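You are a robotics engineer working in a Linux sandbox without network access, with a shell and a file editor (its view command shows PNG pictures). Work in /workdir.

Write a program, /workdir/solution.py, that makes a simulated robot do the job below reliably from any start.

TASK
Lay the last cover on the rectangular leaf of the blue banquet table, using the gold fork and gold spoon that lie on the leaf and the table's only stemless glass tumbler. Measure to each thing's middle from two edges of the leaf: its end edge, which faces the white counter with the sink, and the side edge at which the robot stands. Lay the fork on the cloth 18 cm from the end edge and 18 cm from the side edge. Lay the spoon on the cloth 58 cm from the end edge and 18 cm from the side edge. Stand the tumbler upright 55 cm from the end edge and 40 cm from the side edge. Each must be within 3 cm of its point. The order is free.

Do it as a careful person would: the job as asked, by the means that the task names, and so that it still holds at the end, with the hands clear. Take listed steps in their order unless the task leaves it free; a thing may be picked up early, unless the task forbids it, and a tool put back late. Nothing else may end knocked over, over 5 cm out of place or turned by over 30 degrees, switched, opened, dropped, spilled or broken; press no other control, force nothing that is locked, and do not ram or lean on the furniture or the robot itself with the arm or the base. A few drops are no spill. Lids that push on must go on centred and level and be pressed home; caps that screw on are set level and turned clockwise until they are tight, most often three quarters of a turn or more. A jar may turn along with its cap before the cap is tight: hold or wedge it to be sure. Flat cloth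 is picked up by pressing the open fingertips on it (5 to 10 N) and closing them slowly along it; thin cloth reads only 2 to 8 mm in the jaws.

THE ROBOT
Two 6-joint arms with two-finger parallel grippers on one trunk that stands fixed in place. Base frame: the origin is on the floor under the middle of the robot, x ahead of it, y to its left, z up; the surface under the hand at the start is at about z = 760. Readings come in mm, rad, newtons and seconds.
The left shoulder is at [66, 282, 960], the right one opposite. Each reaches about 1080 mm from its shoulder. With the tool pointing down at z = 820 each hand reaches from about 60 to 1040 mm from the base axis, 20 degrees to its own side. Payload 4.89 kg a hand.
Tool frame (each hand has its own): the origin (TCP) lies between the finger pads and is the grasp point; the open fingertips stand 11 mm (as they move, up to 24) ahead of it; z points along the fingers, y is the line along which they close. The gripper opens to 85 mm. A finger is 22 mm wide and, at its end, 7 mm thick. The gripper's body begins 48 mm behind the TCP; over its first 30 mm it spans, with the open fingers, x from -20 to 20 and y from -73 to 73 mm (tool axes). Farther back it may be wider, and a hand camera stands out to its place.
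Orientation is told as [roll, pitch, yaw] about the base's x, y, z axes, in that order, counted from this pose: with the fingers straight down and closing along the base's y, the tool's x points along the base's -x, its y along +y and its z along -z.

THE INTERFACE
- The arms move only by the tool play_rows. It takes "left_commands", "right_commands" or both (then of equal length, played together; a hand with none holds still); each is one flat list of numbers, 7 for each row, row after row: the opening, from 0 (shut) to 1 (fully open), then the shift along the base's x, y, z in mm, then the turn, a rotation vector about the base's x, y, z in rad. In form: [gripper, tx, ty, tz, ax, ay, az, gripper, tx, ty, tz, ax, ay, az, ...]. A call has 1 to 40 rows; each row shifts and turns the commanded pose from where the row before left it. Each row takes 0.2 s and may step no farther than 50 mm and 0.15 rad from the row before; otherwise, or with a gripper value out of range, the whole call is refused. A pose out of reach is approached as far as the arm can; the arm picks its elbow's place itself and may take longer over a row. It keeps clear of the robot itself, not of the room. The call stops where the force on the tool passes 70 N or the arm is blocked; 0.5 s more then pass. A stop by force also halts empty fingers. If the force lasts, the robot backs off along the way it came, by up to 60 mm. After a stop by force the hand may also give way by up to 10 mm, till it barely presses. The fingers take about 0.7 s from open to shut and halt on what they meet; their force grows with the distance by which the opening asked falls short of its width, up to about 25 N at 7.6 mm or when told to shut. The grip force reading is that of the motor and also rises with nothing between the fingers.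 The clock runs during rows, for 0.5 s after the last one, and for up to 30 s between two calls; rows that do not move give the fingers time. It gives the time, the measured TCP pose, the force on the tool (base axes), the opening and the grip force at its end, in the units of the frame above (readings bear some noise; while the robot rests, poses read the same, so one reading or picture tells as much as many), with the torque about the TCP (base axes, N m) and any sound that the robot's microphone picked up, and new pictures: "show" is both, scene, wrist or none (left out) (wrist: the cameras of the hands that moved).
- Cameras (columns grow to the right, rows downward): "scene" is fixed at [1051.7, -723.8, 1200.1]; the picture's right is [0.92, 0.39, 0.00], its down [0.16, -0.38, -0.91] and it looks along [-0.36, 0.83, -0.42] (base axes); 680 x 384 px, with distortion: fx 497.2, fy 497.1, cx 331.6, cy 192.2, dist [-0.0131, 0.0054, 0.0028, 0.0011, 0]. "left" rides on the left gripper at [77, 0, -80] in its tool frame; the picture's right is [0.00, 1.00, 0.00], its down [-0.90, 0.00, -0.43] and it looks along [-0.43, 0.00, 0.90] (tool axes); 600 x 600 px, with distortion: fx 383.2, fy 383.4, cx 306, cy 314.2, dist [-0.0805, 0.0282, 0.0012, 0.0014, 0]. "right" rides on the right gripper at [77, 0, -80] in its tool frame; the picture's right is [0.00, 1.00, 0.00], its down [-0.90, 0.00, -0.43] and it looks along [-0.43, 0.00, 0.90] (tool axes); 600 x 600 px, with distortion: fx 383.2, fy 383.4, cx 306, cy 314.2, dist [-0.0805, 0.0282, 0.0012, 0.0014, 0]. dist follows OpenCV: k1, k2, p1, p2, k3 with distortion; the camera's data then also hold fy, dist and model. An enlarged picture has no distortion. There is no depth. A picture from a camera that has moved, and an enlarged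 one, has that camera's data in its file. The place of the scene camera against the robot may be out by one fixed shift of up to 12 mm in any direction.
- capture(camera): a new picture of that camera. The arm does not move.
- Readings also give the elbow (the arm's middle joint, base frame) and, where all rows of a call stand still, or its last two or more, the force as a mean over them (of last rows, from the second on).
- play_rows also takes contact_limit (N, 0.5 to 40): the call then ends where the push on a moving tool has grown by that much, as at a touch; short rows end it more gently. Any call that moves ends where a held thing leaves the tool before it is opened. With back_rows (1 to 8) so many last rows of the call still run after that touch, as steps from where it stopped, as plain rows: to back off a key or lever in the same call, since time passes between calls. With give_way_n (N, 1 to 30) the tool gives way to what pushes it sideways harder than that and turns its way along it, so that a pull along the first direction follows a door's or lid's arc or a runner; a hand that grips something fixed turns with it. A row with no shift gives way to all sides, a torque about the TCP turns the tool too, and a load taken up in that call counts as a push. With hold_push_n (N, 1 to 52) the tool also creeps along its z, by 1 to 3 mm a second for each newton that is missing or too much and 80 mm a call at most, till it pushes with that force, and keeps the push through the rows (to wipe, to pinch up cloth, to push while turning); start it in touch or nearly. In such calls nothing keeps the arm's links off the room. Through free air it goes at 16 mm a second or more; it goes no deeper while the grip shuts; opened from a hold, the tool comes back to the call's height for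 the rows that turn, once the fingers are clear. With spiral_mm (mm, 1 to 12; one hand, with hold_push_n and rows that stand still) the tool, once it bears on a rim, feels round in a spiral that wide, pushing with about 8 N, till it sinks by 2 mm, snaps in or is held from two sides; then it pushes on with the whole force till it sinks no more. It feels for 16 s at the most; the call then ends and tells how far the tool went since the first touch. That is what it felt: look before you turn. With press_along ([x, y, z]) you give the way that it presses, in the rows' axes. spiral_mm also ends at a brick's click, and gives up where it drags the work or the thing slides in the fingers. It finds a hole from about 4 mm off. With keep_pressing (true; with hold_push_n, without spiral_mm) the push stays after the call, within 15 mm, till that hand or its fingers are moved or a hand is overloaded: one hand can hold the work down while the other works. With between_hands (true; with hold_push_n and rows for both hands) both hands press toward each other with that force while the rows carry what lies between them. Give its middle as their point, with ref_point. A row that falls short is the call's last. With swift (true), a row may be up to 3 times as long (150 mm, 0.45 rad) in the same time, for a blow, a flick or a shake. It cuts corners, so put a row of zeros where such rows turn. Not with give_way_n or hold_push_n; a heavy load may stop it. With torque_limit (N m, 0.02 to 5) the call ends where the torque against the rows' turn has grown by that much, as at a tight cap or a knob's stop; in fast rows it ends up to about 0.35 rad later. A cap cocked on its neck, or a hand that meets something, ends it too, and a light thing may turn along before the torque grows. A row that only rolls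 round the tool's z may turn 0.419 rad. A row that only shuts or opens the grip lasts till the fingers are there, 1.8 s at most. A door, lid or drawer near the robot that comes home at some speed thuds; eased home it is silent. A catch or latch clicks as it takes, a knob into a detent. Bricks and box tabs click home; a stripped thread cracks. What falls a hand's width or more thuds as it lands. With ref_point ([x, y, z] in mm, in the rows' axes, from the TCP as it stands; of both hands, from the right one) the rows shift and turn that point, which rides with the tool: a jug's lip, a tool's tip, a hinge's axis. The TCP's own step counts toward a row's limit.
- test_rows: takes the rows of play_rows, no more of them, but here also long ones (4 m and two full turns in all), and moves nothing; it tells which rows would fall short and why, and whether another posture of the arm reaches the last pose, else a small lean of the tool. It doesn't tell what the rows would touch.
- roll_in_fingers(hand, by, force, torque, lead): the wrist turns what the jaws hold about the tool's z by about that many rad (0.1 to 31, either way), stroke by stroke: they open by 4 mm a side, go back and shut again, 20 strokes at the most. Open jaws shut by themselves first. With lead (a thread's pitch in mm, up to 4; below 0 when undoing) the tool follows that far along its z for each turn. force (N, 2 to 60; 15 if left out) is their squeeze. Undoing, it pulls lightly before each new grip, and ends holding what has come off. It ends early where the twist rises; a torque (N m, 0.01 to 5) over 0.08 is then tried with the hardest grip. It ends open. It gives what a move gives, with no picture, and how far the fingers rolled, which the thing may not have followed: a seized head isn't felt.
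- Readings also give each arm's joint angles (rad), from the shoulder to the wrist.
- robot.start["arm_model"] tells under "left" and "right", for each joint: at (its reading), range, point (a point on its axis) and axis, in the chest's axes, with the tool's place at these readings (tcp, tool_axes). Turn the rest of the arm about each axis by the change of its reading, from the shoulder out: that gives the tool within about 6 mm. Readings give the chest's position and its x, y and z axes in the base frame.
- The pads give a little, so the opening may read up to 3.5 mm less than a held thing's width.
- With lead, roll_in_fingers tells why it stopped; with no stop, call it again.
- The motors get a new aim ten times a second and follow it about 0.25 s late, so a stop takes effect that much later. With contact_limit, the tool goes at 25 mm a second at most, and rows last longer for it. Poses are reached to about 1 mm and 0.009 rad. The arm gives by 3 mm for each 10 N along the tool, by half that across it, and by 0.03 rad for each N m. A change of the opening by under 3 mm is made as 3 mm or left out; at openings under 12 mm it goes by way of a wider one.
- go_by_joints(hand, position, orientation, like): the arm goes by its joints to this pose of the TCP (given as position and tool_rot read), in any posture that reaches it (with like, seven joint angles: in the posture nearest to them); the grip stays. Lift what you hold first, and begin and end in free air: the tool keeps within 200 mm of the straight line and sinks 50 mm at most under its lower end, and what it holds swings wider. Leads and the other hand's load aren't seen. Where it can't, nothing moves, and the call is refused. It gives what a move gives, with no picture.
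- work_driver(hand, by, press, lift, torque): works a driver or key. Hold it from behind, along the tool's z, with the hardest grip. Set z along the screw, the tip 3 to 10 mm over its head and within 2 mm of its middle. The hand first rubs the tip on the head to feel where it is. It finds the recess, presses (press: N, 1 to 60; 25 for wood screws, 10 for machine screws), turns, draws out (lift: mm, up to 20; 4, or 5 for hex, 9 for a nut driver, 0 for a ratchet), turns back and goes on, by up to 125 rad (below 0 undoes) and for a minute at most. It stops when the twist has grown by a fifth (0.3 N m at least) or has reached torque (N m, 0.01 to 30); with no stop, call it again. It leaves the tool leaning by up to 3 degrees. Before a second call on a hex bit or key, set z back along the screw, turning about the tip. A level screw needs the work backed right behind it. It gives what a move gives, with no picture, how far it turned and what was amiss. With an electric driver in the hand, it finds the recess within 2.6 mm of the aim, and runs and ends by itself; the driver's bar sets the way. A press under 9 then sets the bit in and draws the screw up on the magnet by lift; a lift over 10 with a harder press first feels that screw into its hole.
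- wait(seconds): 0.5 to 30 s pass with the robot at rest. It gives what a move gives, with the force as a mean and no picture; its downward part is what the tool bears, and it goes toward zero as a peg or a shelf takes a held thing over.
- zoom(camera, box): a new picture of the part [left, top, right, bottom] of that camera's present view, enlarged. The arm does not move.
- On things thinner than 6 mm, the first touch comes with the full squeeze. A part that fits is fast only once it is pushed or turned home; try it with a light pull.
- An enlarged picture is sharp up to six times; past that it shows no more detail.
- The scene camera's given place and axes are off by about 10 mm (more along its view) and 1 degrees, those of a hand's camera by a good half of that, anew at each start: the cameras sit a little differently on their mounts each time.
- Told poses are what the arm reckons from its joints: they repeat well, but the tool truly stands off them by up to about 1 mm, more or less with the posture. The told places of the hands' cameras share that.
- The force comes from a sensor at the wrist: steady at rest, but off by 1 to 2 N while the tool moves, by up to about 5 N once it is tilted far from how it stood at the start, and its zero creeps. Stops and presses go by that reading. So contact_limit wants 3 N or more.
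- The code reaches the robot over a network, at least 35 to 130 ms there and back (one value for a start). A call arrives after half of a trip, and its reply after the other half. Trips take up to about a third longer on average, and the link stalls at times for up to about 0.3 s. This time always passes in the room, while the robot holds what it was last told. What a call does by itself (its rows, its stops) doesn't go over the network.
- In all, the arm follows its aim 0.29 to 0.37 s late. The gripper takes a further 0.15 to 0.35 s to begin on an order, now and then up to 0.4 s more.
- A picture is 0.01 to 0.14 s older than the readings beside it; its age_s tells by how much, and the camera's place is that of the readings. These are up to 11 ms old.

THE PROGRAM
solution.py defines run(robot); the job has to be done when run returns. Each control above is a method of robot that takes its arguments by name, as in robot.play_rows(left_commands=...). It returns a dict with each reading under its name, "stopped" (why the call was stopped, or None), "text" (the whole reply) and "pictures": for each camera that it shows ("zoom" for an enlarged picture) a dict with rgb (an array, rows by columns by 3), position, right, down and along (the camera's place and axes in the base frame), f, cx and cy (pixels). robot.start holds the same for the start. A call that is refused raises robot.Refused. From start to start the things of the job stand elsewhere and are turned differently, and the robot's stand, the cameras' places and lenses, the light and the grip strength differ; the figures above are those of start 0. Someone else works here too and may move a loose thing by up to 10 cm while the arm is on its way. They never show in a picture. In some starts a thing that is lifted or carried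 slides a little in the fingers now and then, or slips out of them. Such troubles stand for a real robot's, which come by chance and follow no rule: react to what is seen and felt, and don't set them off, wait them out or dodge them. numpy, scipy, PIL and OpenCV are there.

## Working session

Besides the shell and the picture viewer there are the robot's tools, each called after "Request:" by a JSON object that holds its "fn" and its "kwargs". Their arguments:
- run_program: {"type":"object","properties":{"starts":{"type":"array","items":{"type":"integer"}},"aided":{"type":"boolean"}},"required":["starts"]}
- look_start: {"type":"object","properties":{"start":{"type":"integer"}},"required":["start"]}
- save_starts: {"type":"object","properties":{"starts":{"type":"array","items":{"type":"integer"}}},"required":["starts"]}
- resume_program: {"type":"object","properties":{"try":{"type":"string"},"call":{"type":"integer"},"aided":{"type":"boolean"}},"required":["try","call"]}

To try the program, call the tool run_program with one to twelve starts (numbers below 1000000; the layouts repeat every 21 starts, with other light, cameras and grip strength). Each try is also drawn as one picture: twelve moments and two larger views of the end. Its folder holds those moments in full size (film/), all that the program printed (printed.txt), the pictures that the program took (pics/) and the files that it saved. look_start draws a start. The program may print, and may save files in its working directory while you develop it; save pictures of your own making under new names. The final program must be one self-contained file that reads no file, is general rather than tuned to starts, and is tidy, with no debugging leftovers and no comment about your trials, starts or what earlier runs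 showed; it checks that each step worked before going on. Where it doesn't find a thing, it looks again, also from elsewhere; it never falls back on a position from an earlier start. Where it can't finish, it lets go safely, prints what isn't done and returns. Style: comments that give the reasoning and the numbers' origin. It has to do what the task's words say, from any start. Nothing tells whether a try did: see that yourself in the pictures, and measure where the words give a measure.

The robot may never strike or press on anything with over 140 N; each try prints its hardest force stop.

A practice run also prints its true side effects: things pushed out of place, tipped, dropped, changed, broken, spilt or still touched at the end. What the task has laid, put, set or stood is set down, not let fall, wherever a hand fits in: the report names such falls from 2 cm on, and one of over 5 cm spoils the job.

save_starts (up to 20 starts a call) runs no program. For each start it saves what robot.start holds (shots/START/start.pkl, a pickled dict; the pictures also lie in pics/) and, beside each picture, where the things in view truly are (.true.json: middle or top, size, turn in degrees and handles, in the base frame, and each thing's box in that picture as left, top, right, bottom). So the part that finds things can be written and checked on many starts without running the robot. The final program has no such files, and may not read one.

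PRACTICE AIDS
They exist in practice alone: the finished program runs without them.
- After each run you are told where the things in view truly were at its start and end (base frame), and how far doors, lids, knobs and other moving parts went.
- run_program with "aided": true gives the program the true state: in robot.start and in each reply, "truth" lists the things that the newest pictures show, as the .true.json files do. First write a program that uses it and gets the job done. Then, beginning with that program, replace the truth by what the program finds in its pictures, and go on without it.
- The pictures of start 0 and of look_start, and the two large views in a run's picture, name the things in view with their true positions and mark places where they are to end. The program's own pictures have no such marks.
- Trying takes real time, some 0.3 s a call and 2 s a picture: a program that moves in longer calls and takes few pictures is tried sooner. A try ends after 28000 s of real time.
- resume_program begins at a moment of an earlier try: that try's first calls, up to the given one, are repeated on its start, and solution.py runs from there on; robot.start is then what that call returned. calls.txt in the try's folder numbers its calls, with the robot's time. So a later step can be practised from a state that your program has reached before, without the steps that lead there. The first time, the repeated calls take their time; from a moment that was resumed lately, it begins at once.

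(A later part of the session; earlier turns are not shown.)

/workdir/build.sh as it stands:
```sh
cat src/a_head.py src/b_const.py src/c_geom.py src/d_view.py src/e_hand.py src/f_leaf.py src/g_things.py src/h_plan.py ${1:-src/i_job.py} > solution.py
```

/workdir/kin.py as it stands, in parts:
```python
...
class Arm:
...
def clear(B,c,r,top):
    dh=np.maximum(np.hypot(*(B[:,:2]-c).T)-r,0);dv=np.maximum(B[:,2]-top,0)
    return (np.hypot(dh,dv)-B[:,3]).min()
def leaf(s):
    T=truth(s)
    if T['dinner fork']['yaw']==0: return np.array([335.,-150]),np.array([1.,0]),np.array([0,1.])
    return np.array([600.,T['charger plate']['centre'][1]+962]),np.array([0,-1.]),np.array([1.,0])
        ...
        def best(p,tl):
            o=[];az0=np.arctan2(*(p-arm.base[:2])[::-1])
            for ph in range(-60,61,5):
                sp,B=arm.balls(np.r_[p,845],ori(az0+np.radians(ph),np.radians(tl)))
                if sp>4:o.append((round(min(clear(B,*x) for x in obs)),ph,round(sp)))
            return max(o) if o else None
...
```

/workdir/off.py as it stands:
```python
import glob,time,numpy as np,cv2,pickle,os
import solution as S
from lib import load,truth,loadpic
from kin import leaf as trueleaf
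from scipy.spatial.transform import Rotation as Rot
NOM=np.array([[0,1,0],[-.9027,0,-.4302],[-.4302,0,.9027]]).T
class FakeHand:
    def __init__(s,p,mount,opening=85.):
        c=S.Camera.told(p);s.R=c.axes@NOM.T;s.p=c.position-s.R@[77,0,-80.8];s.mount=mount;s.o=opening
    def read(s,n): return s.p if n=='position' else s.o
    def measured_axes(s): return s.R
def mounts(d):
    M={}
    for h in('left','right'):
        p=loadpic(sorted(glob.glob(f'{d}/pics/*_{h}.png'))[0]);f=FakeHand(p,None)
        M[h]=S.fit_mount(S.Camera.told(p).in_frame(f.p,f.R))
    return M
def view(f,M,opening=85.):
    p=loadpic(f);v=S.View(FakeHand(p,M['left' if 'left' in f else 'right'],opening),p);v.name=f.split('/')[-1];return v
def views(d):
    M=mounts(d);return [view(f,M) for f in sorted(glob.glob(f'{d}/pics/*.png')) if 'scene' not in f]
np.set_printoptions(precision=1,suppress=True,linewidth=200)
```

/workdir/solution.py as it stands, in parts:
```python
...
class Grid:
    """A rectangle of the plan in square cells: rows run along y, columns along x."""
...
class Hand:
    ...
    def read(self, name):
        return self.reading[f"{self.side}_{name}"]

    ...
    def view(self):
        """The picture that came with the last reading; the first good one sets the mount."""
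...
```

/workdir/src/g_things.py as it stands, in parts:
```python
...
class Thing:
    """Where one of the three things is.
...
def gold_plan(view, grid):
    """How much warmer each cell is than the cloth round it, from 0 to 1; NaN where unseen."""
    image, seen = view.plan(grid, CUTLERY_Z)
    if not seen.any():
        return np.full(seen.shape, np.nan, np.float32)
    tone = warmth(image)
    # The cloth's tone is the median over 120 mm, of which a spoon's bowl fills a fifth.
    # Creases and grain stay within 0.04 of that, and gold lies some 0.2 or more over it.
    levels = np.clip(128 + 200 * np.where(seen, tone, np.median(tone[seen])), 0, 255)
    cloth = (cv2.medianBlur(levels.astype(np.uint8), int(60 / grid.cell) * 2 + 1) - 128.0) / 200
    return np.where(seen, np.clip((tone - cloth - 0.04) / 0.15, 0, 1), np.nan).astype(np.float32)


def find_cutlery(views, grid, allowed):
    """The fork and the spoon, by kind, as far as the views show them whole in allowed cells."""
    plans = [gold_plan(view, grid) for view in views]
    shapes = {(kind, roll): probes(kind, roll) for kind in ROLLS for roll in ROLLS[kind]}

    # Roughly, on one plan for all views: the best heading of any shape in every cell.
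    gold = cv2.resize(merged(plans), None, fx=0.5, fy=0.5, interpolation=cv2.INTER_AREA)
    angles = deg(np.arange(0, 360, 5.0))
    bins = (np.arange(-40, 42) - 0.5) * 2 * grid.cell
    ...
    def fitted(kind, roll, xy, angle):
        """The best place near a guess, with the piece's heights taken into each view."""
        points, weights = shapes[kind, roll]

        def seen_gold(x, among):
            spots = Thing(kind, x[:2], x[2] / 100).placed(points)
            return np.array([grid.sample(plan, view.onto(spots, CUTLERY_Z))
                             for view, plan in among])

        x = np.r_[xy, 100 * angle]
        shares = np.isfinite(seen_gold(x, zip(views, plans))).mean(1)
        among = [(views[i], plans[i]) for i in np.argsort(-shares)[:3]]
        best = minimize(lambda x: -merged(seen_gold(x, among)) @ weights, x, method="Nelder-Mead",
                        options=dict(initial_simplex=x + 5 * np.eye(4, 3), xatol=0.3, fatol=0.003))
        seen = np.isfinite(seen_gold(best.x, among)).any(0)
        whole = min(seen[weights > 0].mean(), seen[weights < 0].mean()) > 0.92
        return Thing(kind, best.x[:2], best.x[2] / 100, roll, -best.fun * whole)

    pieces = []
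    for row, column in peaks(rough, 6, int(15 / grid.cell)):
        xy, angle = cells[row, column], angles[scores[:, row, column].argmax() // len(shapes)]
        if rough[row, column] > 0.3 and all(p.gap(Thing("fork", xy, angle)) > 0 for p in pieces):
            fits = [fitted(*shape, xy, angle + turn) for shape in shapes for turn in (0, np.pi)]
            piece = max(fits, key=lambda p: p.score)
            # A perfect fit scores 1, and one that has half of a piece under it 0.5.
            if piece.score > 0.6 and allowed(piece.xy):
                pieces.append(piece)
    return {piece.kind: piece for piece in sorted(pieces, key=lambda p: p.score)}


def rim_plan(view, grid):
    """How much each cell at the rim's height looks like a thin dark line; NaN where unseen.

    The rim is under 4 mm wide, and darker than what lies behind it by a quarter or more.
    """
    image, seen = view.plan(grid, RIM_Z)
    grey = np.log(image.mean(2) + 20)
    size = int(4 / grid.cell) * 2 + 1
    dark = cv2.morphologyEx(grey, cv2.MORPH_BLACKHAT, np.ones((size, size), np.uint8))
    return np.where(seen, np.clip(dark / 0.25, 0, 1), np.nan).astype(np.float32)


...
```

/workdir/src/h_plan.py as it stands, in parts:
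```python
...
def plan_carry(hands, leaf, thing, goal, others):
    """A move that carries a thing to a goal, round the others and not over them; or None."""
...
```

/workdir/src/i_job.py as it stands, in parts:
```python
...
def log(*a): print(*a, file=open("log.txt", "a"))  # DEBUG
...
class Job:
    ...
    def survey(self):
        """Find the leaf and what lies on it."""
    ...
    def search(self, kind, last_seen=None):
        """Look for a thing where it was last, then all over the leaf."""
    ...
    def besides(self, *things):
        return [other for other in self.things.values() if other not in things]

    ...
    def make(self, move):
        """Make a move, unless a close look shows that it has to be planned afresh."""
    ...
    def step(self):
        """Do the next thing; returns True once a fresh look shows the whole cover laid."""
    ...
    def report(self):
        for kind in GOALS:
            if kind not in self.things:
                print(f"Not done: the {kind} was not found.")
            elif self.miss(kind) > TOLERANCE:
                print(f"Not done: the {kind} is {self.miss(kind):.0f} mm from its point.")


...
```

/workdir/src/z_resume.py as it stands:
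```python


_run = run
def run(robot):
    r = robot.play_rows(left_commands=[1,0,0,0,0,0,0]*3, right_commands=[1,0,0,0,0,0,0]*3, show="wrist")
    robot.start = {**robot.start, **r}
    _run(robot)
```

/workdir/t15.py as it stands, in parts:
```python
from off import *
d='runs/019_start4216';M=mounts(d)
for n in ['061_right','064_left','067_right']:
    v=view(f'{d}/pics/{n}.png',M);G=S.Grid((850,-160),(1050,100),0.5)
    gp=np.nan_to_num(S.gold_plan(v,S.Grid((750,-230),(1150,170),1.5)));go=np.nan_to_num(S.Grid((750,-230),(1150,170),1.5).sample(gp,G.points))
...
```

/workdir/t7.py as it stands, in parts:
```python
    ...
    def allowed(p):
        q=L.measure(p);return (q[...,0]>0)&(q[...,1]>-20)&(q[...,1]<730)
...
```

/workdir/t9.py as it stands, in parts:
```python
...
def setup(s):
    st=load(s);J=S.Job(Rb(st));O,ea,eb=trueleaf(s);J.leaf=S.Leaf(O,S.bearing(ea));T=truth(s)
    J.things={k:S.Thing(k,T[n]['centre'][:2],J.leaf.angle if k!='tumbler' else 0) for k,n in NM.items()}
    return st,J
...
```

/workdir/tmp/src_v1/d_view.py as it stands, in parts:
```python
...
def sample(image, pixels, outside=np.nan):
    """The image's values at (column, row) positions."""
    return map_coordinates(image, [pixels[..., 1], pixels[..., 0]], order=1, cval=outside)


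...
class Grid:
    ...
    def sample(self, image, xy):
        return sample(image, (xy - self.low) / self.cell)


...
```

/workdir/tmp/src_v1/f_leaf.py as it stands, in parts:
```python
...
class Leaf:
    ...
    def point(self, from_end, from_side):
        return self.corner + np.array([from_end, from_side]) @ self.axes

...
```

View /workdir/tmp/e.png

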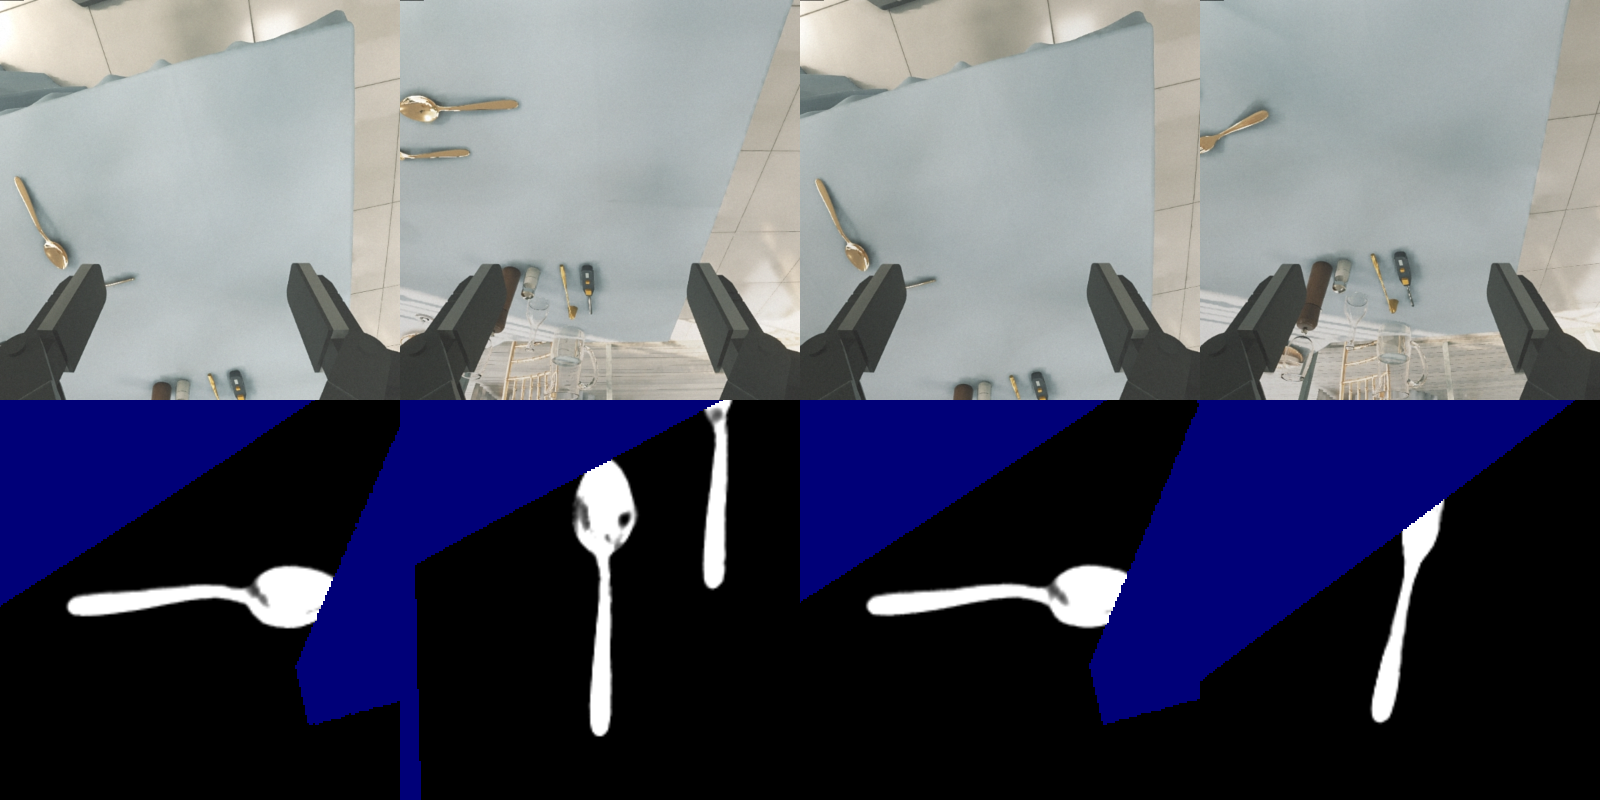

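```bash
cd /workdir && python3 - <<'E'
def sub(f,a,b):
    s=open(f).read();assert s.count(a)==1,(f,a,s.count(a));open(f,'w').write(s.replace(a,b))
g='src/g_things.py'
sub(g,'''        """The best place near a guess, with the piece's heights taken into each view."""''',
'''        """The best place near a guess, and whether the views show the piece whole there."""''')
sub(g,'''        return Thing(kind, best.x[:2], best.x[2] / 100, roll, -best.fun * whole)''',
'''        # Seen aslant, the rolls look alike to within 0.05, and face up is much the likeliest.
        return Thing(kind, best.x[:2], best.x[2] / 100, roll, -best.fun - 0.05 * (roll != 0)), whole''')
sub(g,'''            piece = max(fits, key=lambda p: p.score)
''','''            piece, whole = max(fits, key=lambda fit: fit[0].score)
''')
sub(g,"if piece.score > 0.6 and allowed(piece.xy):","if whole and piece.score > 0.6 and allowed(piece.xy):")
E
sh build.sh
cat > t16.py <<'E'
# offline: what the finder reports on every saved view with open jaws
from t9 import *
import sys
src=open('solution.py').read().replace('                pieces.append(piece)','                pieces.append(piece);ALL.append((piece,[f[0] for f in fits]))')
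S.ALL=[];exec(compile(src[src.index('def find_cutlery'):src.index('def rim_plan')],'x','exec'),S.__dict__)
for d in sys.argv[1:]:
    s=int(d.split('start')[1]);st,J=setup(s%21);M=mounts(d)
    for f in sorted(glob.glob(d+'/pics/*.png'))[:110]:
        if 'scene' in f: continue
        v=view(f,M);c=v.camera
        if c.position[2]<945: continue
        mid=c.position[:2]+c.axes[:2,2]*(c.position[2]-760)/-c.axes[2,2];g=S.Grid(mid-400,mid+400,1.5);S.ALL.clear()
        S.find_cutlery([v],g,J.on_leaf)
        for b,fits in S.ALL:
            sc=[max(fits[i].score,fits[i+1].score) for i in range(0,12,2)]
            print(s,v.name[:5],int(c.position[2]),b.kind,round(np.degrees(b.roll)),*b.xy.round().astype(int),f'{b.score:.2f} |',*[f'{x:.2f}' for x in sc],flush=True)
E
(timeout 560 python3 t16.py runs/022_start4216 runs/019_start421[2-6] > tmp/s022.txt & timeout 560  python3 t16.py runs/018_* > tmp/s019.txt; wait); wc -l tmp/s0*.txt; cat tmp/s022.txt | awk '$1==4216{k=$4" "$5" "int($6/20)*20" "int($7/20)*20; n[k]++; if(!(k in m)||$8<m[k])m[k]=$8} END{for(k in n)print k,n[k],m[k]}' | sort; echo others; cat tmp/s019.txt tmp/s022.txt | awk '$1!=4216 && ($5!=0 || $8<0.74)'
```

```text
  171 tmp/s019.txt
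  150 tmp/s022.txt
  321 total
fork -125 780 -60 2 0.73
fork -125 940 -20 17 0.65
fork 0 920 -80 2 0.78
fork 0 960 -80 4 0.84
fork 180 940 -20 32 0.76
spoon 0 760 -60 23 0.95
spoon 0 780 -60 5 0.90
spoon 0 880 20 4 0.95
spoon 180 780 -60 1 0.77
others
4207 014_l 978 fork 0 710 -78 0.63 | 0.63 0.46 0.49 0.53 0.57 0.47
4207 018_l 978 fork 0 711 -78 0.64 | 0.64 0.47 0.49 0.53 0.57 0.48
4209 009_l 1175 fork 0 834 186 0.71 | 0.71 0.53 0.65 0.60 0.65 0.53
4213 017_l 1185 fork 0 534 206 0.71 | 0.71 0.63 0.52 0.59 0.65 0.60
```

```bash
cd /workdir && python3 - <<'E'
def sub(f,a,b):
    s=open(f).read();assert s.count(a)==1,(f,a,s.count(a));open(f,'w').write(s.replace(a,b))
g='src/g_things.py'
sub(g,'''            fits = [fitted(*shape, xy, angle + turn) for shape in shapes for turn in (0, np.pi)]
            piece, whole = max(fits, key=lambda fit: fit[0].score)
''','''            # Every shape both ways round, then each once more from the winner's place.
            for turns in ((0, np.pi), (0,)):
                fits = [fitted(*shape, xy, angle + turn) for shape in shapes for turn in turns]
                piece, whole = max(fits, key=lambda fit: fit[0].score)
                xy, angle = piece.xy, piece.angle
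''')
E
sh build.sh; sed -i 's/sc=\[max(fits\[i\].score,fits\[i+1\].score) for i in range(0,12,2)\]/sc=[p.score for p in fits]/' t16.py
python3 - <<'E'
from t9 import *
rows=[]
for d,n,xy in [('runs/019_start4216','072_left',(780,-65)),('runs/018_start4207','014_left',(710,-78)),('runs/018_start4209','009_left',(834,186)),('runs/019_start4213','017_left',(534,206))]:
    st,J=setup(int(d.split('start')[1])%21)
    M=mounts(d);v=view(f'{d}/pics/{n}.png',M);xy=np.array(xy,float)
    G=S.Grid(xy-400,xy+400,1.5);gp=S.gold_plan(v,G);g=S.Grid(xy-150,xy+150,.75);go=G.sample(gp,g.points)
    t=time.process_time();r=S.find_cutlery([v],G,J.on_leaf)
    print(n,{k:(p.xy,p.roll,p.score) for k,p in r.items()},time.process_time()-t)
    im=np.repeat((255*np.nan_to_num(go)).astype(np.uint8)[...,None],3,2);im[np.isnan(go)]=(0,0,120)
    rows.append(np.vstack([cv2.resize(v.rgb.astype(np.uint8),(400,400)),im]))
cv2.imwrite('tmp/e.png',np.hstack(rows)[...,::-1])
E
```

```text
072_left {} 2.184167199
014_left {'fork': (array([709.4, -78.2]), np.float64(0.0), np.float64(0.6335010507193428)), 'spoon': (array([763.8, -26.5]), np.float64(0.0), np.float64(0.8521826807033528))} 1.5452349239999998
009_left {'fork': (array([833.9, 185.6]), np.float64(0.0), np.float64(0.711108144381434))} 2.1396648229999995
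017_left {'fork': (array([533.7, 205.3]), np.float64(0.0), np.float64(0.7119963351025258))} 2.0535550799999998
```

View /workdir/tmp/e.png

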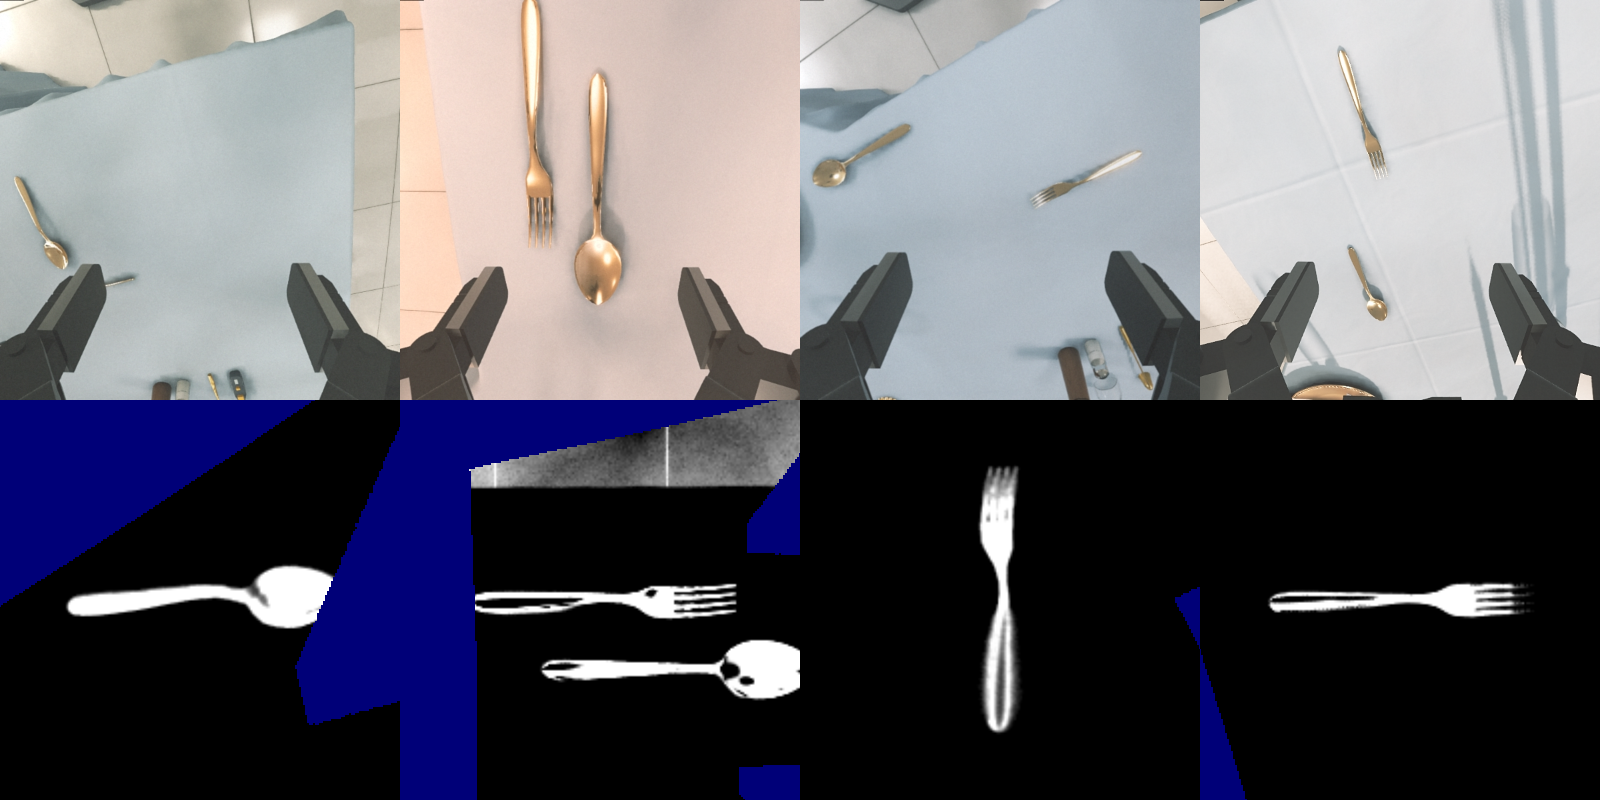

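```bash
cd /workdir && python3 - <<'E'
def sub(f,a,b):
    s=open(f).read();assert s.count(a)==1,(f,a,s.count(a));open(f,'w').write(s.replace(a,b))
g='src/g_things.py'
sub(g,'''    return np.where(seen, np.clip((tone - cloth - 0.04) / 0.15, 0, 1), np.nan).astype(np.float32)
''','''    gold = (seen * np.clip((tone - cloth - 0.04) / 0.15, 0, 1)).astype(np.float32)
    # White highlights and the gaps between the tines leave holes up to 7 mm wide.
    size = int(3.5 / grid.cell) * 2 + 1
    gold = cv2.morphologyEx(gold, cv2.MORPH_CLOSE, np.ones((size, size), np.uint8))
    return np.where(seen, gold, np.nan)
''')
E
sh build.sh
(timeout 570 python3 t16.py runs/019_start4216 runs/019_start421[2-5] runs/019_start7* runs/022_start4216 > tmp/s022.txt & timeout 570  python3 t16.py runs/018_* > tmp/s019.txt; wait); wc -l tmp/s0*.txt; cat tmp/s022.txt | awk '$1==4216{k=$4" "$5" "int($6/20)*20" "int($7/20)*20; n[k]++; if(!(k in m)||$8<m[k])m[k]=$8} END{for(k in n)print k,n[k],m[k]}' | sort; echo others; cat tmp/s019.txt tmp/s022.txt | awk '$1!=4216 && ($5!=0 || $8<0.80)'; python3 - <<'E'
import numpy as np
R=[l.split() for f in('tmp/s019.txt','tmp/s022.txt') for l in open('/workdir/'+f)]
for k,own,oth in(('fork',0,[4,5]),('spoon',4,[0,1,2,3])):
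    A=np.array([[float(x) for x in r[9:]] for r in R if r[3]==k and r[4]=='0'])
    print(k,len(A),'score',np.percentile(A[:,own],[0,5,50]),'kind margin',np.percentile(A[:,own]-A[:,oth].max(1),[0,5,50]),'edge margin',np.percentile(A[:,own]-A[:,2:4].max(1),[0,5,50]))
E
```

```text
  172 tmp/s019.txt
  192 tmp/s022.txt
  364 total
fork -125 940 -20 18 0.60
fork 0 920 -80 2 0.94
fork 0 960 -80 4 0.86
fork 180 940 -20 32 0.76
spoon 0 760 -60 24 0.95
spoon 0 780 -60 4 0.92
spoon 0 880 20 4 0.96
others
4206 009_l 1176 fork 0 829 211 0.65 | 0.65 0.40 0.60 0.27 0.58 0.46
4209 009_l 1175 fork 0 834 186 0.79 | 0.79 0.56 0.73 0.34 0.72 0.60
fork 129 score [0.65 0.83 0.91] kind margin [0.04 0.06 0.08] edge margin [0.02 0.04 0.15]
spoon 185 score [0.9   0.912 0.95 ] kind margin [0.06 0.1  0.13] edge margin [0.14 0.19 0.25]
```

```bash
cd /workdir && sh build.sh "src/i_job.py src/z_resume.py"; grep -n "" runs/022_start4216/calls.txt | sed -n '100,125p' | cut -c1-60 | tr '\n' ';'
```

```text
100:100 253.4 s play_rows;101:101 256.2 s play_rows;102:102 259.5 s play_rows;103:103 263.5 s play_rows;104:104 266.6 s play_rows;105:105 271.2 s play_rows;106:106 273.9 s play_rows;107:107 277.1 s play_rows;108:108 281.1 s play_rows;109:109 283.5 s play_rows;110:110 286.1 s play_rows;111:111 289.8 s play_rows;112:112 292.8 s play_rows;113:113 296.6 s play_rows;114:114 299.9 s play_rows;115:115 303.3 s play_rows;116:116 307.6 s play_rows;117:117 310.8 s play_rows;118:118 315.2 s play_rows;119:119 319.3 s play_rows;120:120 321.8 s play_rows;121:121 324.4 s play_rows;122:122 326.1 s play_rows;123:123 327.6 s play_rows;124:124 333.2 s play_rows;125:125 334.7 s play_rows;
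```

Request:
{"fn": "resume_program", "kwargs": {"try": "019_start4216", "call": 46}}

```text
start 4216: the program ran to its end; ended at 283 s after 51 calls; force stops 0; side effects: none; picture: runs/023_start4216/film.png
truly, at the start (base frame, mm): dinner fork middle [970.0, -89.0, 767.0], turned -90.0 degrees; square table leaf top [1200.0, 160.0, 760.0], turned -90.0 degrees; soup spoon middle [884.0, 23.0, 768.0], turned -90.0 degrees; water glass middle [1093.0, -330.0, 802.0], turned 59.0 degrees; napkin ring middle [630.0, -456.0, 801.0], turned 79.0 degrees; napkin middle [506.0, -422.0, 769.0], its own corners [[611.0, -553.0, 773.0], [646.0, -360.0, 772.0], [393.0, -322.0, 665.0], [373.0, -440.0, 686.0]], 39% lying open; charger plate middle [582.0, -447.0, 769.0], turned -90.0 degrees
truly, at the end (base frame, mm): dinner fork middle [780.0, 327.0, 767.0], turned -6.0 degrees; square table leaf top [1200.0, 160.0, 760.0], turned -90.0 degrees; soup spoon middle [778.0, -64.0, 768.0], turned 0.0 degrees; water glass middle [1001.0, -34.0, 802.0], turned 86.0 degrees; napkin ring middle [630.0, -456.0, 801.0], turned 79.0 degrees; napkin middle [506.0, -422.0, 769.0], its own corners [[611.0, -553.0, 773.0], [646.0, -360.0, 772.0], [393.0, -322.0, 665.0], [373.0, -440.0, 686.0]], 39% lying open; wine glass middle [630.0, -672.0, 862.0], turned -90.0 degrees; charger plate middle [582.0, -447.0, 769.0], turned -90.0 degrees
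Trying again: the left hand was stopped: stopped in row 27 (left hand): the held thing left the tool; the commanded pose is now the measured one.
```

```bash
cd /workdir && cut -c1-210 runs/023_start4216/log.txt; python3 -c "
import cv2,glob,numpy as np
fs=sorted(glob.glob('runs/023_start4216/pics/*.png'))[12:];print([f[-13:-4] for f in fs])
r=[cv2.putText(cv2.resize(cv2.imread(f),(300,300),interpolation=cv2.INTER_AREA),f.split('/')[-1][:5],(5,20),0,.6,(0,0,255),2) for f in fs][:20]
r+=[r[0]*0]*(-len(r)%5)
cv2.imwrite('tmp/ab.png',np.vstack([np.hstack(r[i:i+5]) for i in range(0,len(r),5)]))"
```

```text
leaf [598.9 515.3] -90.08
leaf [598.8 515.3] -90.05
  saw {'spoon': ([579.7, 180.1], 90, 0, 0.92), 'tumbler': ([847.0, 495.3], 90, 0, 2.76)}
  saw {}
  saw {'spoon': ([580.0, 178.6], 90, 0, 0.96)}
  saw {'tumbler': ([846.1, 493.3], 90, 0, 1.0)}
  saw {'tumbler': ([846.3, 493.6], 90, 0, 1.0)}
  saw {'fork': ([548.2, 352.2], 10, -125, 0.86), 'tumbler': ([845.0, 493.2], 90, 0, 1.0)}
fork left  [948.0, -23.0, 789.0, 280.0, 3.0, 30.0] 1 162
  saw {'fork': ([549.5, 354.2], 10, -125, 0.9)}
     last look 402 0.84
    on closing round 4.3 [-1.1, -0.3, 5.2]
    after lifting 3.6 [-0.9, 0.1, -0.5]
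   !! the left hand was stopped: stopped in row 27 (left hand): the held thing left the tool; the commanded pose is now the measured one
  saw {'fork': ([282.9, 204.4], 75, 125, 0.66)}
fork left  [803.0, 232.0, 786.0, 345.0, 0.0, 0.0] 1 206
  saw {'fork': ([282.5, 203.6], 77, 125, 0.89)}
     last look 418 0.97
    on closing round 5.8 [-1.0, -0.6, 7.3]
    after lifting 5.0 [0.8, -0.2, -0.9]
    after carrying 5.0 [1.2, -0.4, -0.6]
  saw {'fork': ([188.5, 183.0], 84, 0, 0.96)}
tumbler right  [1093.0, -332.0, 844.0, -5.0, 0.0, 35.0] 1 182
  saw {'tumbler': ([845.8, 493.3], 90, 0, 1.0)}
     last look (array([0.2, 0.1]), np.float64(0.99))
    on closing round 78.1 [-0.4, 1.1, 0.9]
    after lifting 78.1 [-0.5, 0.4, -2.1]
    after carrying 78.1 [0.2, -0.2, -2.1]
  saw {'tumbler': ([549.9, 401.9], 90, 0, 1.0)}
  saw {'spoon': ([580.2, 179.5], 90, 0, 0.96), 'tumbler': ([550.3, 401.0], 90, 0, 1.0)}
  saw {'fork': ([188.9, 182.1], 84, 0, 0.9)}
  saw {'tumbler': ([550.0, 402.3], 90, 0, 1.0)}
['/077_left', '080_right', '081_right', '083_right', '084_right', '/087_left', '/088_left', '/097_left', '/098_left', '/099_left', '/109_left', '111_right', '113_right', '122_right', '123_right', '/126_left', '128_right']
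```

View /workdir/tmp/ab.png

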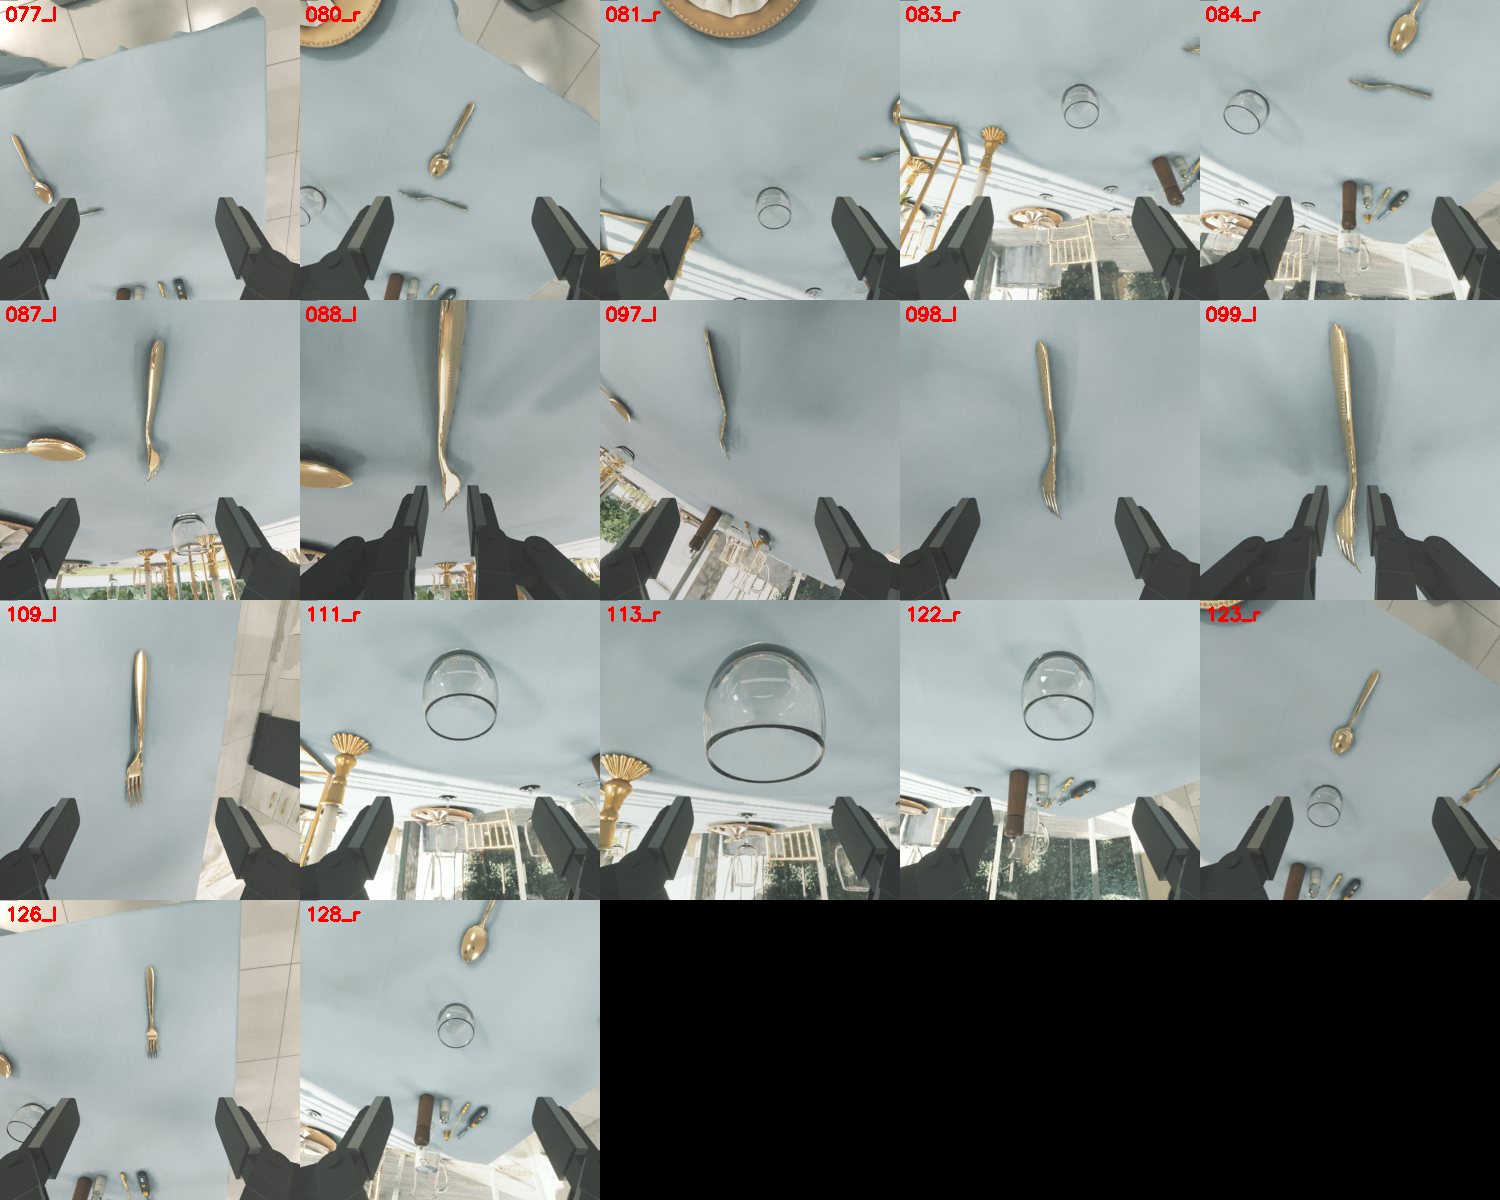

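Request:
{"fn": "resume_program", "kwargs": {"try": "022_start4216", "call": 100}}

```text
start 4216: the program ran to its end; ended at 396 s after 48 calls; force stops 0; side effects: none; picture: runs/024_start4216/film.png
truly, at the start (base frame, mm): dinner fork middle [970.0, -89.0, 767.0], turned -90.0 degrees; square table leaf top [1200.0, 160.0, 760.0], turned -90.0 degrees; soup spoon middle [884.0, 23.0, 768.0], turned -90.0 degrees; water glass middle [1093.0, -330.0, 802.0], turned 59.0 degrees; napkin ring middle [630.0, -456.0, 801.0], turned 79.0 degrees; napkin middle [506.0, -422.0, 769.0], its own corners [[611.0, -553.0, 773.0], [646.0, -360.0, 772.0], [393.0, -322.0, 665.0], [373.0, -440.0, 686.0]], 39% lying open; charger plate middle [582.0, -447.0, 769.0], turned -90.0 degrees
truly, at the end (base frame, mm): dinner fork middle [775.0, 336.0, 767.0], turned 0.0 degrees; square table leaf top [1200.0, 160.0, 760.0], turned -90.0 degrees; soup spoon middle [778.0, -64.0, 768.0], turned 0.0 degrees; water glass middle [1010.0, -33.0, 802.0], turned 82.0 degrees; napkin ring middle [630.0, -456.0, 801.0], turned 79.0 degrees; napkin middle [506.0, -422.0, 769.0], its own corners [[611.0, -553.0, 773.0], [646.0, -360.0, 772.0], [393.0, -322.0, 665.0], [373.0, -440.0, 686.0]], 39% lying open; wine glass middle [630.0, -672.0, 862.0], turned -90.0 degrees; charger plate middle [582.0, -447.0, 769.0], turned -90.0 degrees
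truly, parts that move: gas slider slides from 0 (shut) to 9 (open) mm: 0 at the start, 0 to 0 on the way, 0 at the end
Trying again: the left hand was stopped: stopped in row 7 (left hand): the held thing left the tool; the commanded pose is now the measured one.
Trying again: the jaws read 71.6 mm after carrying the tumbler.
```

```bash
cd /workdir && cut -c1-210 runs/024_start4216/log.txt; cat > sh.py <<'E'
import cv2,glob,numpy as np,sys
fs=sorted(glob.glob(sys.argv[1]+'/pics/*.png'))[int(sys.argv[2]):]
r=[cv2.putText(cv2.resize(cv2.imread(f),(300,300),interpolation=cv2.INTER_AREA),f.split('/')[-1][:5],(5,20),0,.6,(0,0,255),2) for f in fs][:int(sys.argv[3])]
r+=[r[0]*0]*(-len(r)%5)
cv2.imwrite('tmp/ab.png',np.vstack([np.hstack(r[i:i+5]) for i in range(0,len(r),5)]))
E
python3 sh.py runs/024_start4216 13 15
```

```text
leaf [598.6 514.3] -89.85
leaf [598.5 514.6] -89.86
  saw {'spoon': ([581.0, 179.8], 89, 0, 0.84), 'fork': ([540.1, 380.1], 12, 0, 0.85), 'tumbler': ([850.9, 485.3], 90, 0, 1.92)}
fork right rake [993.0, -22.0, 788.0, 12.0, 0.0, 28.0] 1 269
  saw {'fork': ([540.4, 372.8], 10, 0, 0.93)}
fork left  [961.0, 37.0, 788.0, 280.0, 0.0, 30.0] 1 285
  saw {'fork': ([544.8, 377.4], 13, 0, 0.95)}
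fork left  [963.0, 32.0, 788.0, 283.0, 0.0, 30.0] 1 300
  saw {'fork': ([545.3, 377.7], 13, 0, 0.95)}
     last look 543 0.96
    on closing round 13.7 [-0.9, -0.5, 0.5]
    after lifting 13.7 [-0.2, -0.3, -0.7]
   !! the left hand was stopped: stopped in row 7 (left hand): the held thing left the tool; the commanded pose is now the measured one
  saw {'fork': ([495.4, 352.6], 24, 0, 0.94)}
fork left  [950.0, 26.0, 788.0, 294.0, 0.0, 20.0] 1 318
  saw {'fork': ([494.8, 352.1], 24, 0, 0.95)}
     last look 746 0.94
    on closing round 10.8 [-0.7, -0.5, 1.1]
    after lifting 10.8 [-1.1, -0.1, -0.4]
    after carrying 10.8 [-0.3, -0.7, 0.4]
  saw {'fork': ([179.4, 179.7], 90, 0, 0.96)}
tumbler right  [1086.0, -335.0, 844.0, -10.0, 0.0, 35.0] 1 296
  saw {'tumbler': ([845.2, 490.3], 90, 0, 0.99)}
tumbler right  [1091.0, -329.0, 844.0, -5.0, 0.0, 35.0] 1 350
  saw {'tumbler': ([844.6, 490.1], 90, 0, 0.99)}
     last look (array([-1. , -0.2]), np.float64(0.92))
    on closing round 78.1 [-0.7, 0.3, 1.1]
    after lifting 78.1 [0.3, -0.1, -3.0]
    after carrying 71.6 [-1.3, -2.8, 5.3]
   !! the jaws read 71.6 mm after carrying the tumbler
  saw {'tumbler': ([548.3, 406.7], 90, 0, 1.0)}
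  saw {'spoon': ([579.3, 175.3], 88, 0, 0.95), 'tumbler': ([555.3, 404.8], 90, 0, 1.0)}
  saw {'fork': ([179.8, 177.7], 90, 0, 0.91)}
  saw {'tumbler': ([549.9, 407.4], 90, 0, 1.0)}
```

View /workdir/tmp/ab.png

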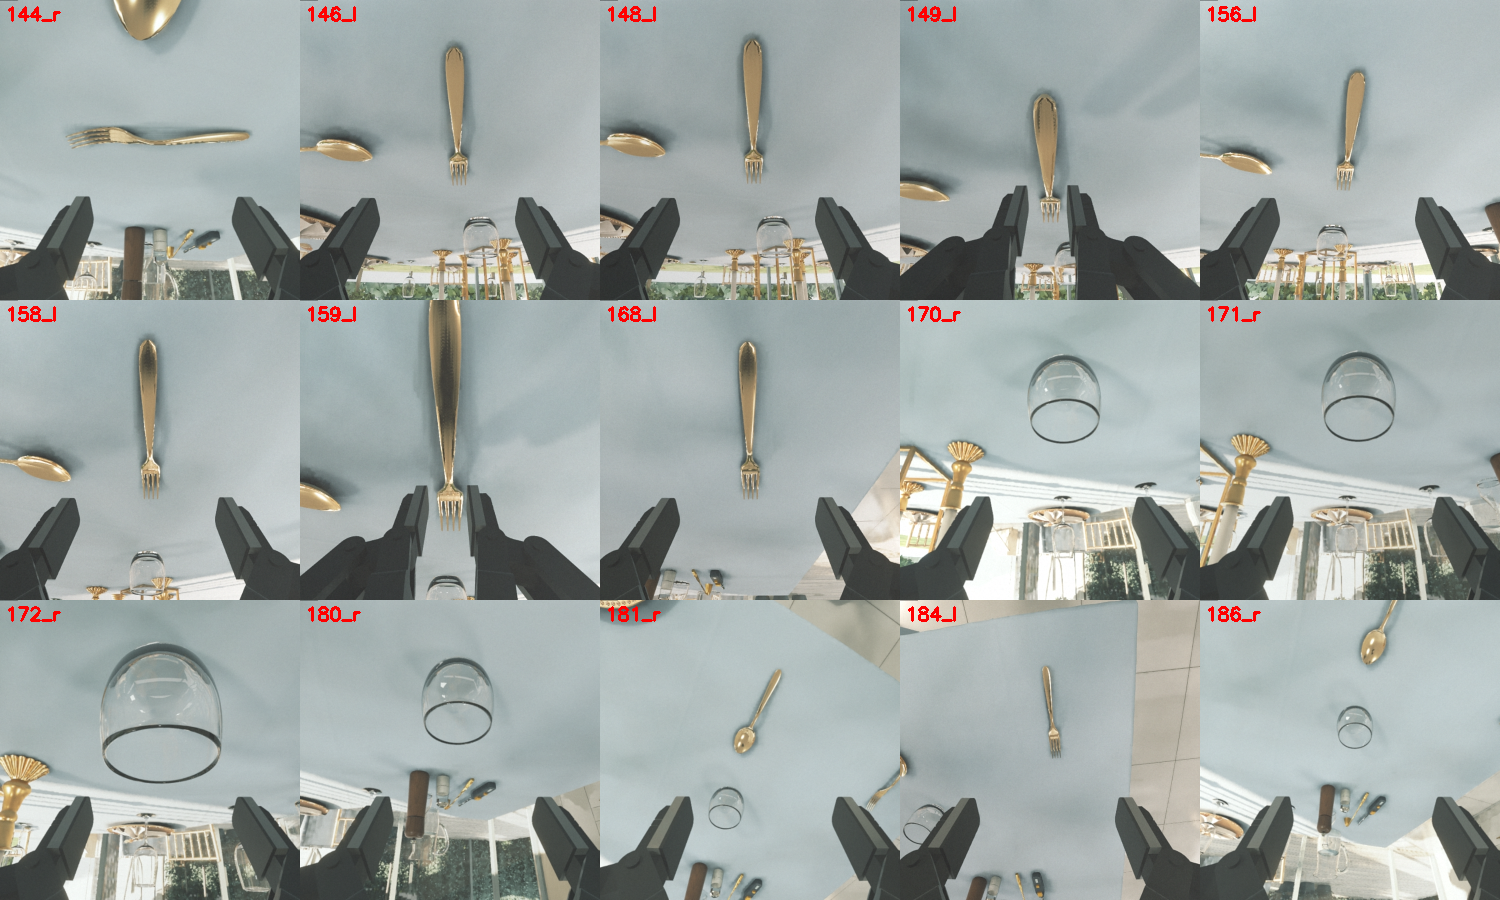

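```bash
cd /workdir && cat > src/z_flip.py <<'E'


_run = run
def run(robot):
    r = robot.play_rows(left_commands=[1,0,0,0,0,0,0]*3, right_commands=[1,0,0,0,0,0,0]*3, show="wrist")
    robot.start = {**robot.start, **r}
    job = Job(robot)
    job.survey()
    job.search("fork", job.leaf.point(548, 352))
    for _ in range(5):
        f = job.things["fork"]
        if not f.edge:
            break
        f.edge = -f.edge
        m = plan_carry(job.hands, job.leaf, f, Thing("fork", job.leaf.point(400, 300), f.angle), job.besides(f))
        f.edge = -f.edge
        job.make(m)
    log("=====")
    for _ in range(12):
        if job.step():
            break
    job.report()
E
sh build.sh "src/i_job.py src/z_flip.py"
```

```text
(no output)
```

Request:
{"fn": "resume_program", "kwargs": {"try": "019_start4216", "call": 46}}

```text
start 4216: the program ran to its end; ended at 259 s after 45 calls; force stops 0; side effects: none; picture: runs/025_start4216/film.png
truly, at the start (base frame, mm): dinner fork middle [970.0, -89.0, 767.0], turned -90.0 degrees; square table leaf top [1200.0, 160.0, 760.0], turned -90.0 degrees; soup spoon middle [884.0, 23.0, 768.0], turned -90.0 degrees; water glass middle [1093.0, -330.0, 802.0], turned 59.0 degrees; napkin ring middle [630.0, -456.0, 801.0], turned 79.0 degrees; napkin middle [506.0, -422.0, 769.0], its own corners [[611.0, -553.0, 773.0], [646.0, -360.0, 772.0], [393.0, -322.0, 665.0], [373.0, -440.0, 686.0]], 39% lying open; charger plate middle [582.0, -447.0, 769.0], turned -90.0 degrees
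truly, at the end (base frame, mm): dinner fork middle [777.0, 335.0, 767.0], turned 0.0 degrees; square table leaf top [1200.0, 160.0, 760.0], turned -90.0 degrees; soup spoon middle [778.0, -64.0, 768.0], turned 0.0 degrees; water glass middle [1005.0, -32.0, 802.0], turned 82.0 degrees
Trying again: the left hand was stopped: stopped in row 14 (left hand): the held thing left the tool; the commanded pose is now the measured one.
Trying again: the jaws read 70.9 mm after carrying the tumbler.
```

```bash
cd /workdir && cut -c1-210 runs/025_start4216/log.txt; python3 sh.py runs/025_start4216 13 10
```

```text
leaf [599.1 515.5] -90.12
leaf [598.9 515.5] -90.09
  saw {'spoon': ([579.8, 180.1], 90, 0, 0.93), 'tumbler': ([846.8, 495.7], 90, 0, 2.81)}
  saw {'fork': ([548.1, 351.6], 11, -125, 0.85), 'tumbler': ([844.0, 493.2], 90, 0, 0.64)}
fork left  [947.0, -23.0, 789.0, 280.0, 3.0, 30.0] 1 157
  saw {'fork': ([549.6, 354.5], 10, -125, 0.9)}
     last look 403 0.86
    on closing round 4.3 [-1.9, -0.1, 5.6]
    after lifting 3.6 [-0.8, -0.5, -0.6]
   !! the left hand was stopped: stopped in row 14 (left hand): the held thing left the tool; the commanded pose is now the measured one
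  saw {'fork': ([407.6, 310.3], 12, 180, 0.82)}
=====
fork left  [909.0, 107.0, 786.0, 282.0, 0.0, 0.0] 1 187
  saw {'fork': ([406.5, 309.4], 12, 0, 0.93)}
     last look 699 0.88
    on closing round 9.4 [0.7, 0.0, 0.4]
    after lifting 9.4 [0.8, 0.5, -0.4]
    after carrying 9.4 [0.6, 0.1, 0.1]
  saw {'fork': ([180.8, 178.3], 90, 0, 0.93)}
tumbler right  [1093.0, -332.0, 844.0, -5.0, 0.0, 35.0] 1 166
  saw {'tumbler': ([845.7, 493.9], 90, 0, 0.99)}
     last look (array([-0.2,  0.3]), np.float64(0.93))
    on closing round 78.1 [-1.1, 1.1, 1.9]
    after lifting 78.1 [0.1, 0.3, -1.3]
    after carrying 70.9 [-1.9, -1.9, 5.3]
   !! the jaws read 70.9 mm after carrying the tumbler
  saw {'tumbler': ([547.6, 406.2], 90, 0, 1.0)}
  saw {'spoon': ([580.5, 179.5], 90, 0, 0.96), 'tumbler': ([547.8, 405.4], 90, 0, 1.0)}
  saw {'fork': ([181.1, 180.8], 90, 0, 0.9)}
  saw {'tumbler': ([547.3, 406.6], 90, 0, 1.0)}
```

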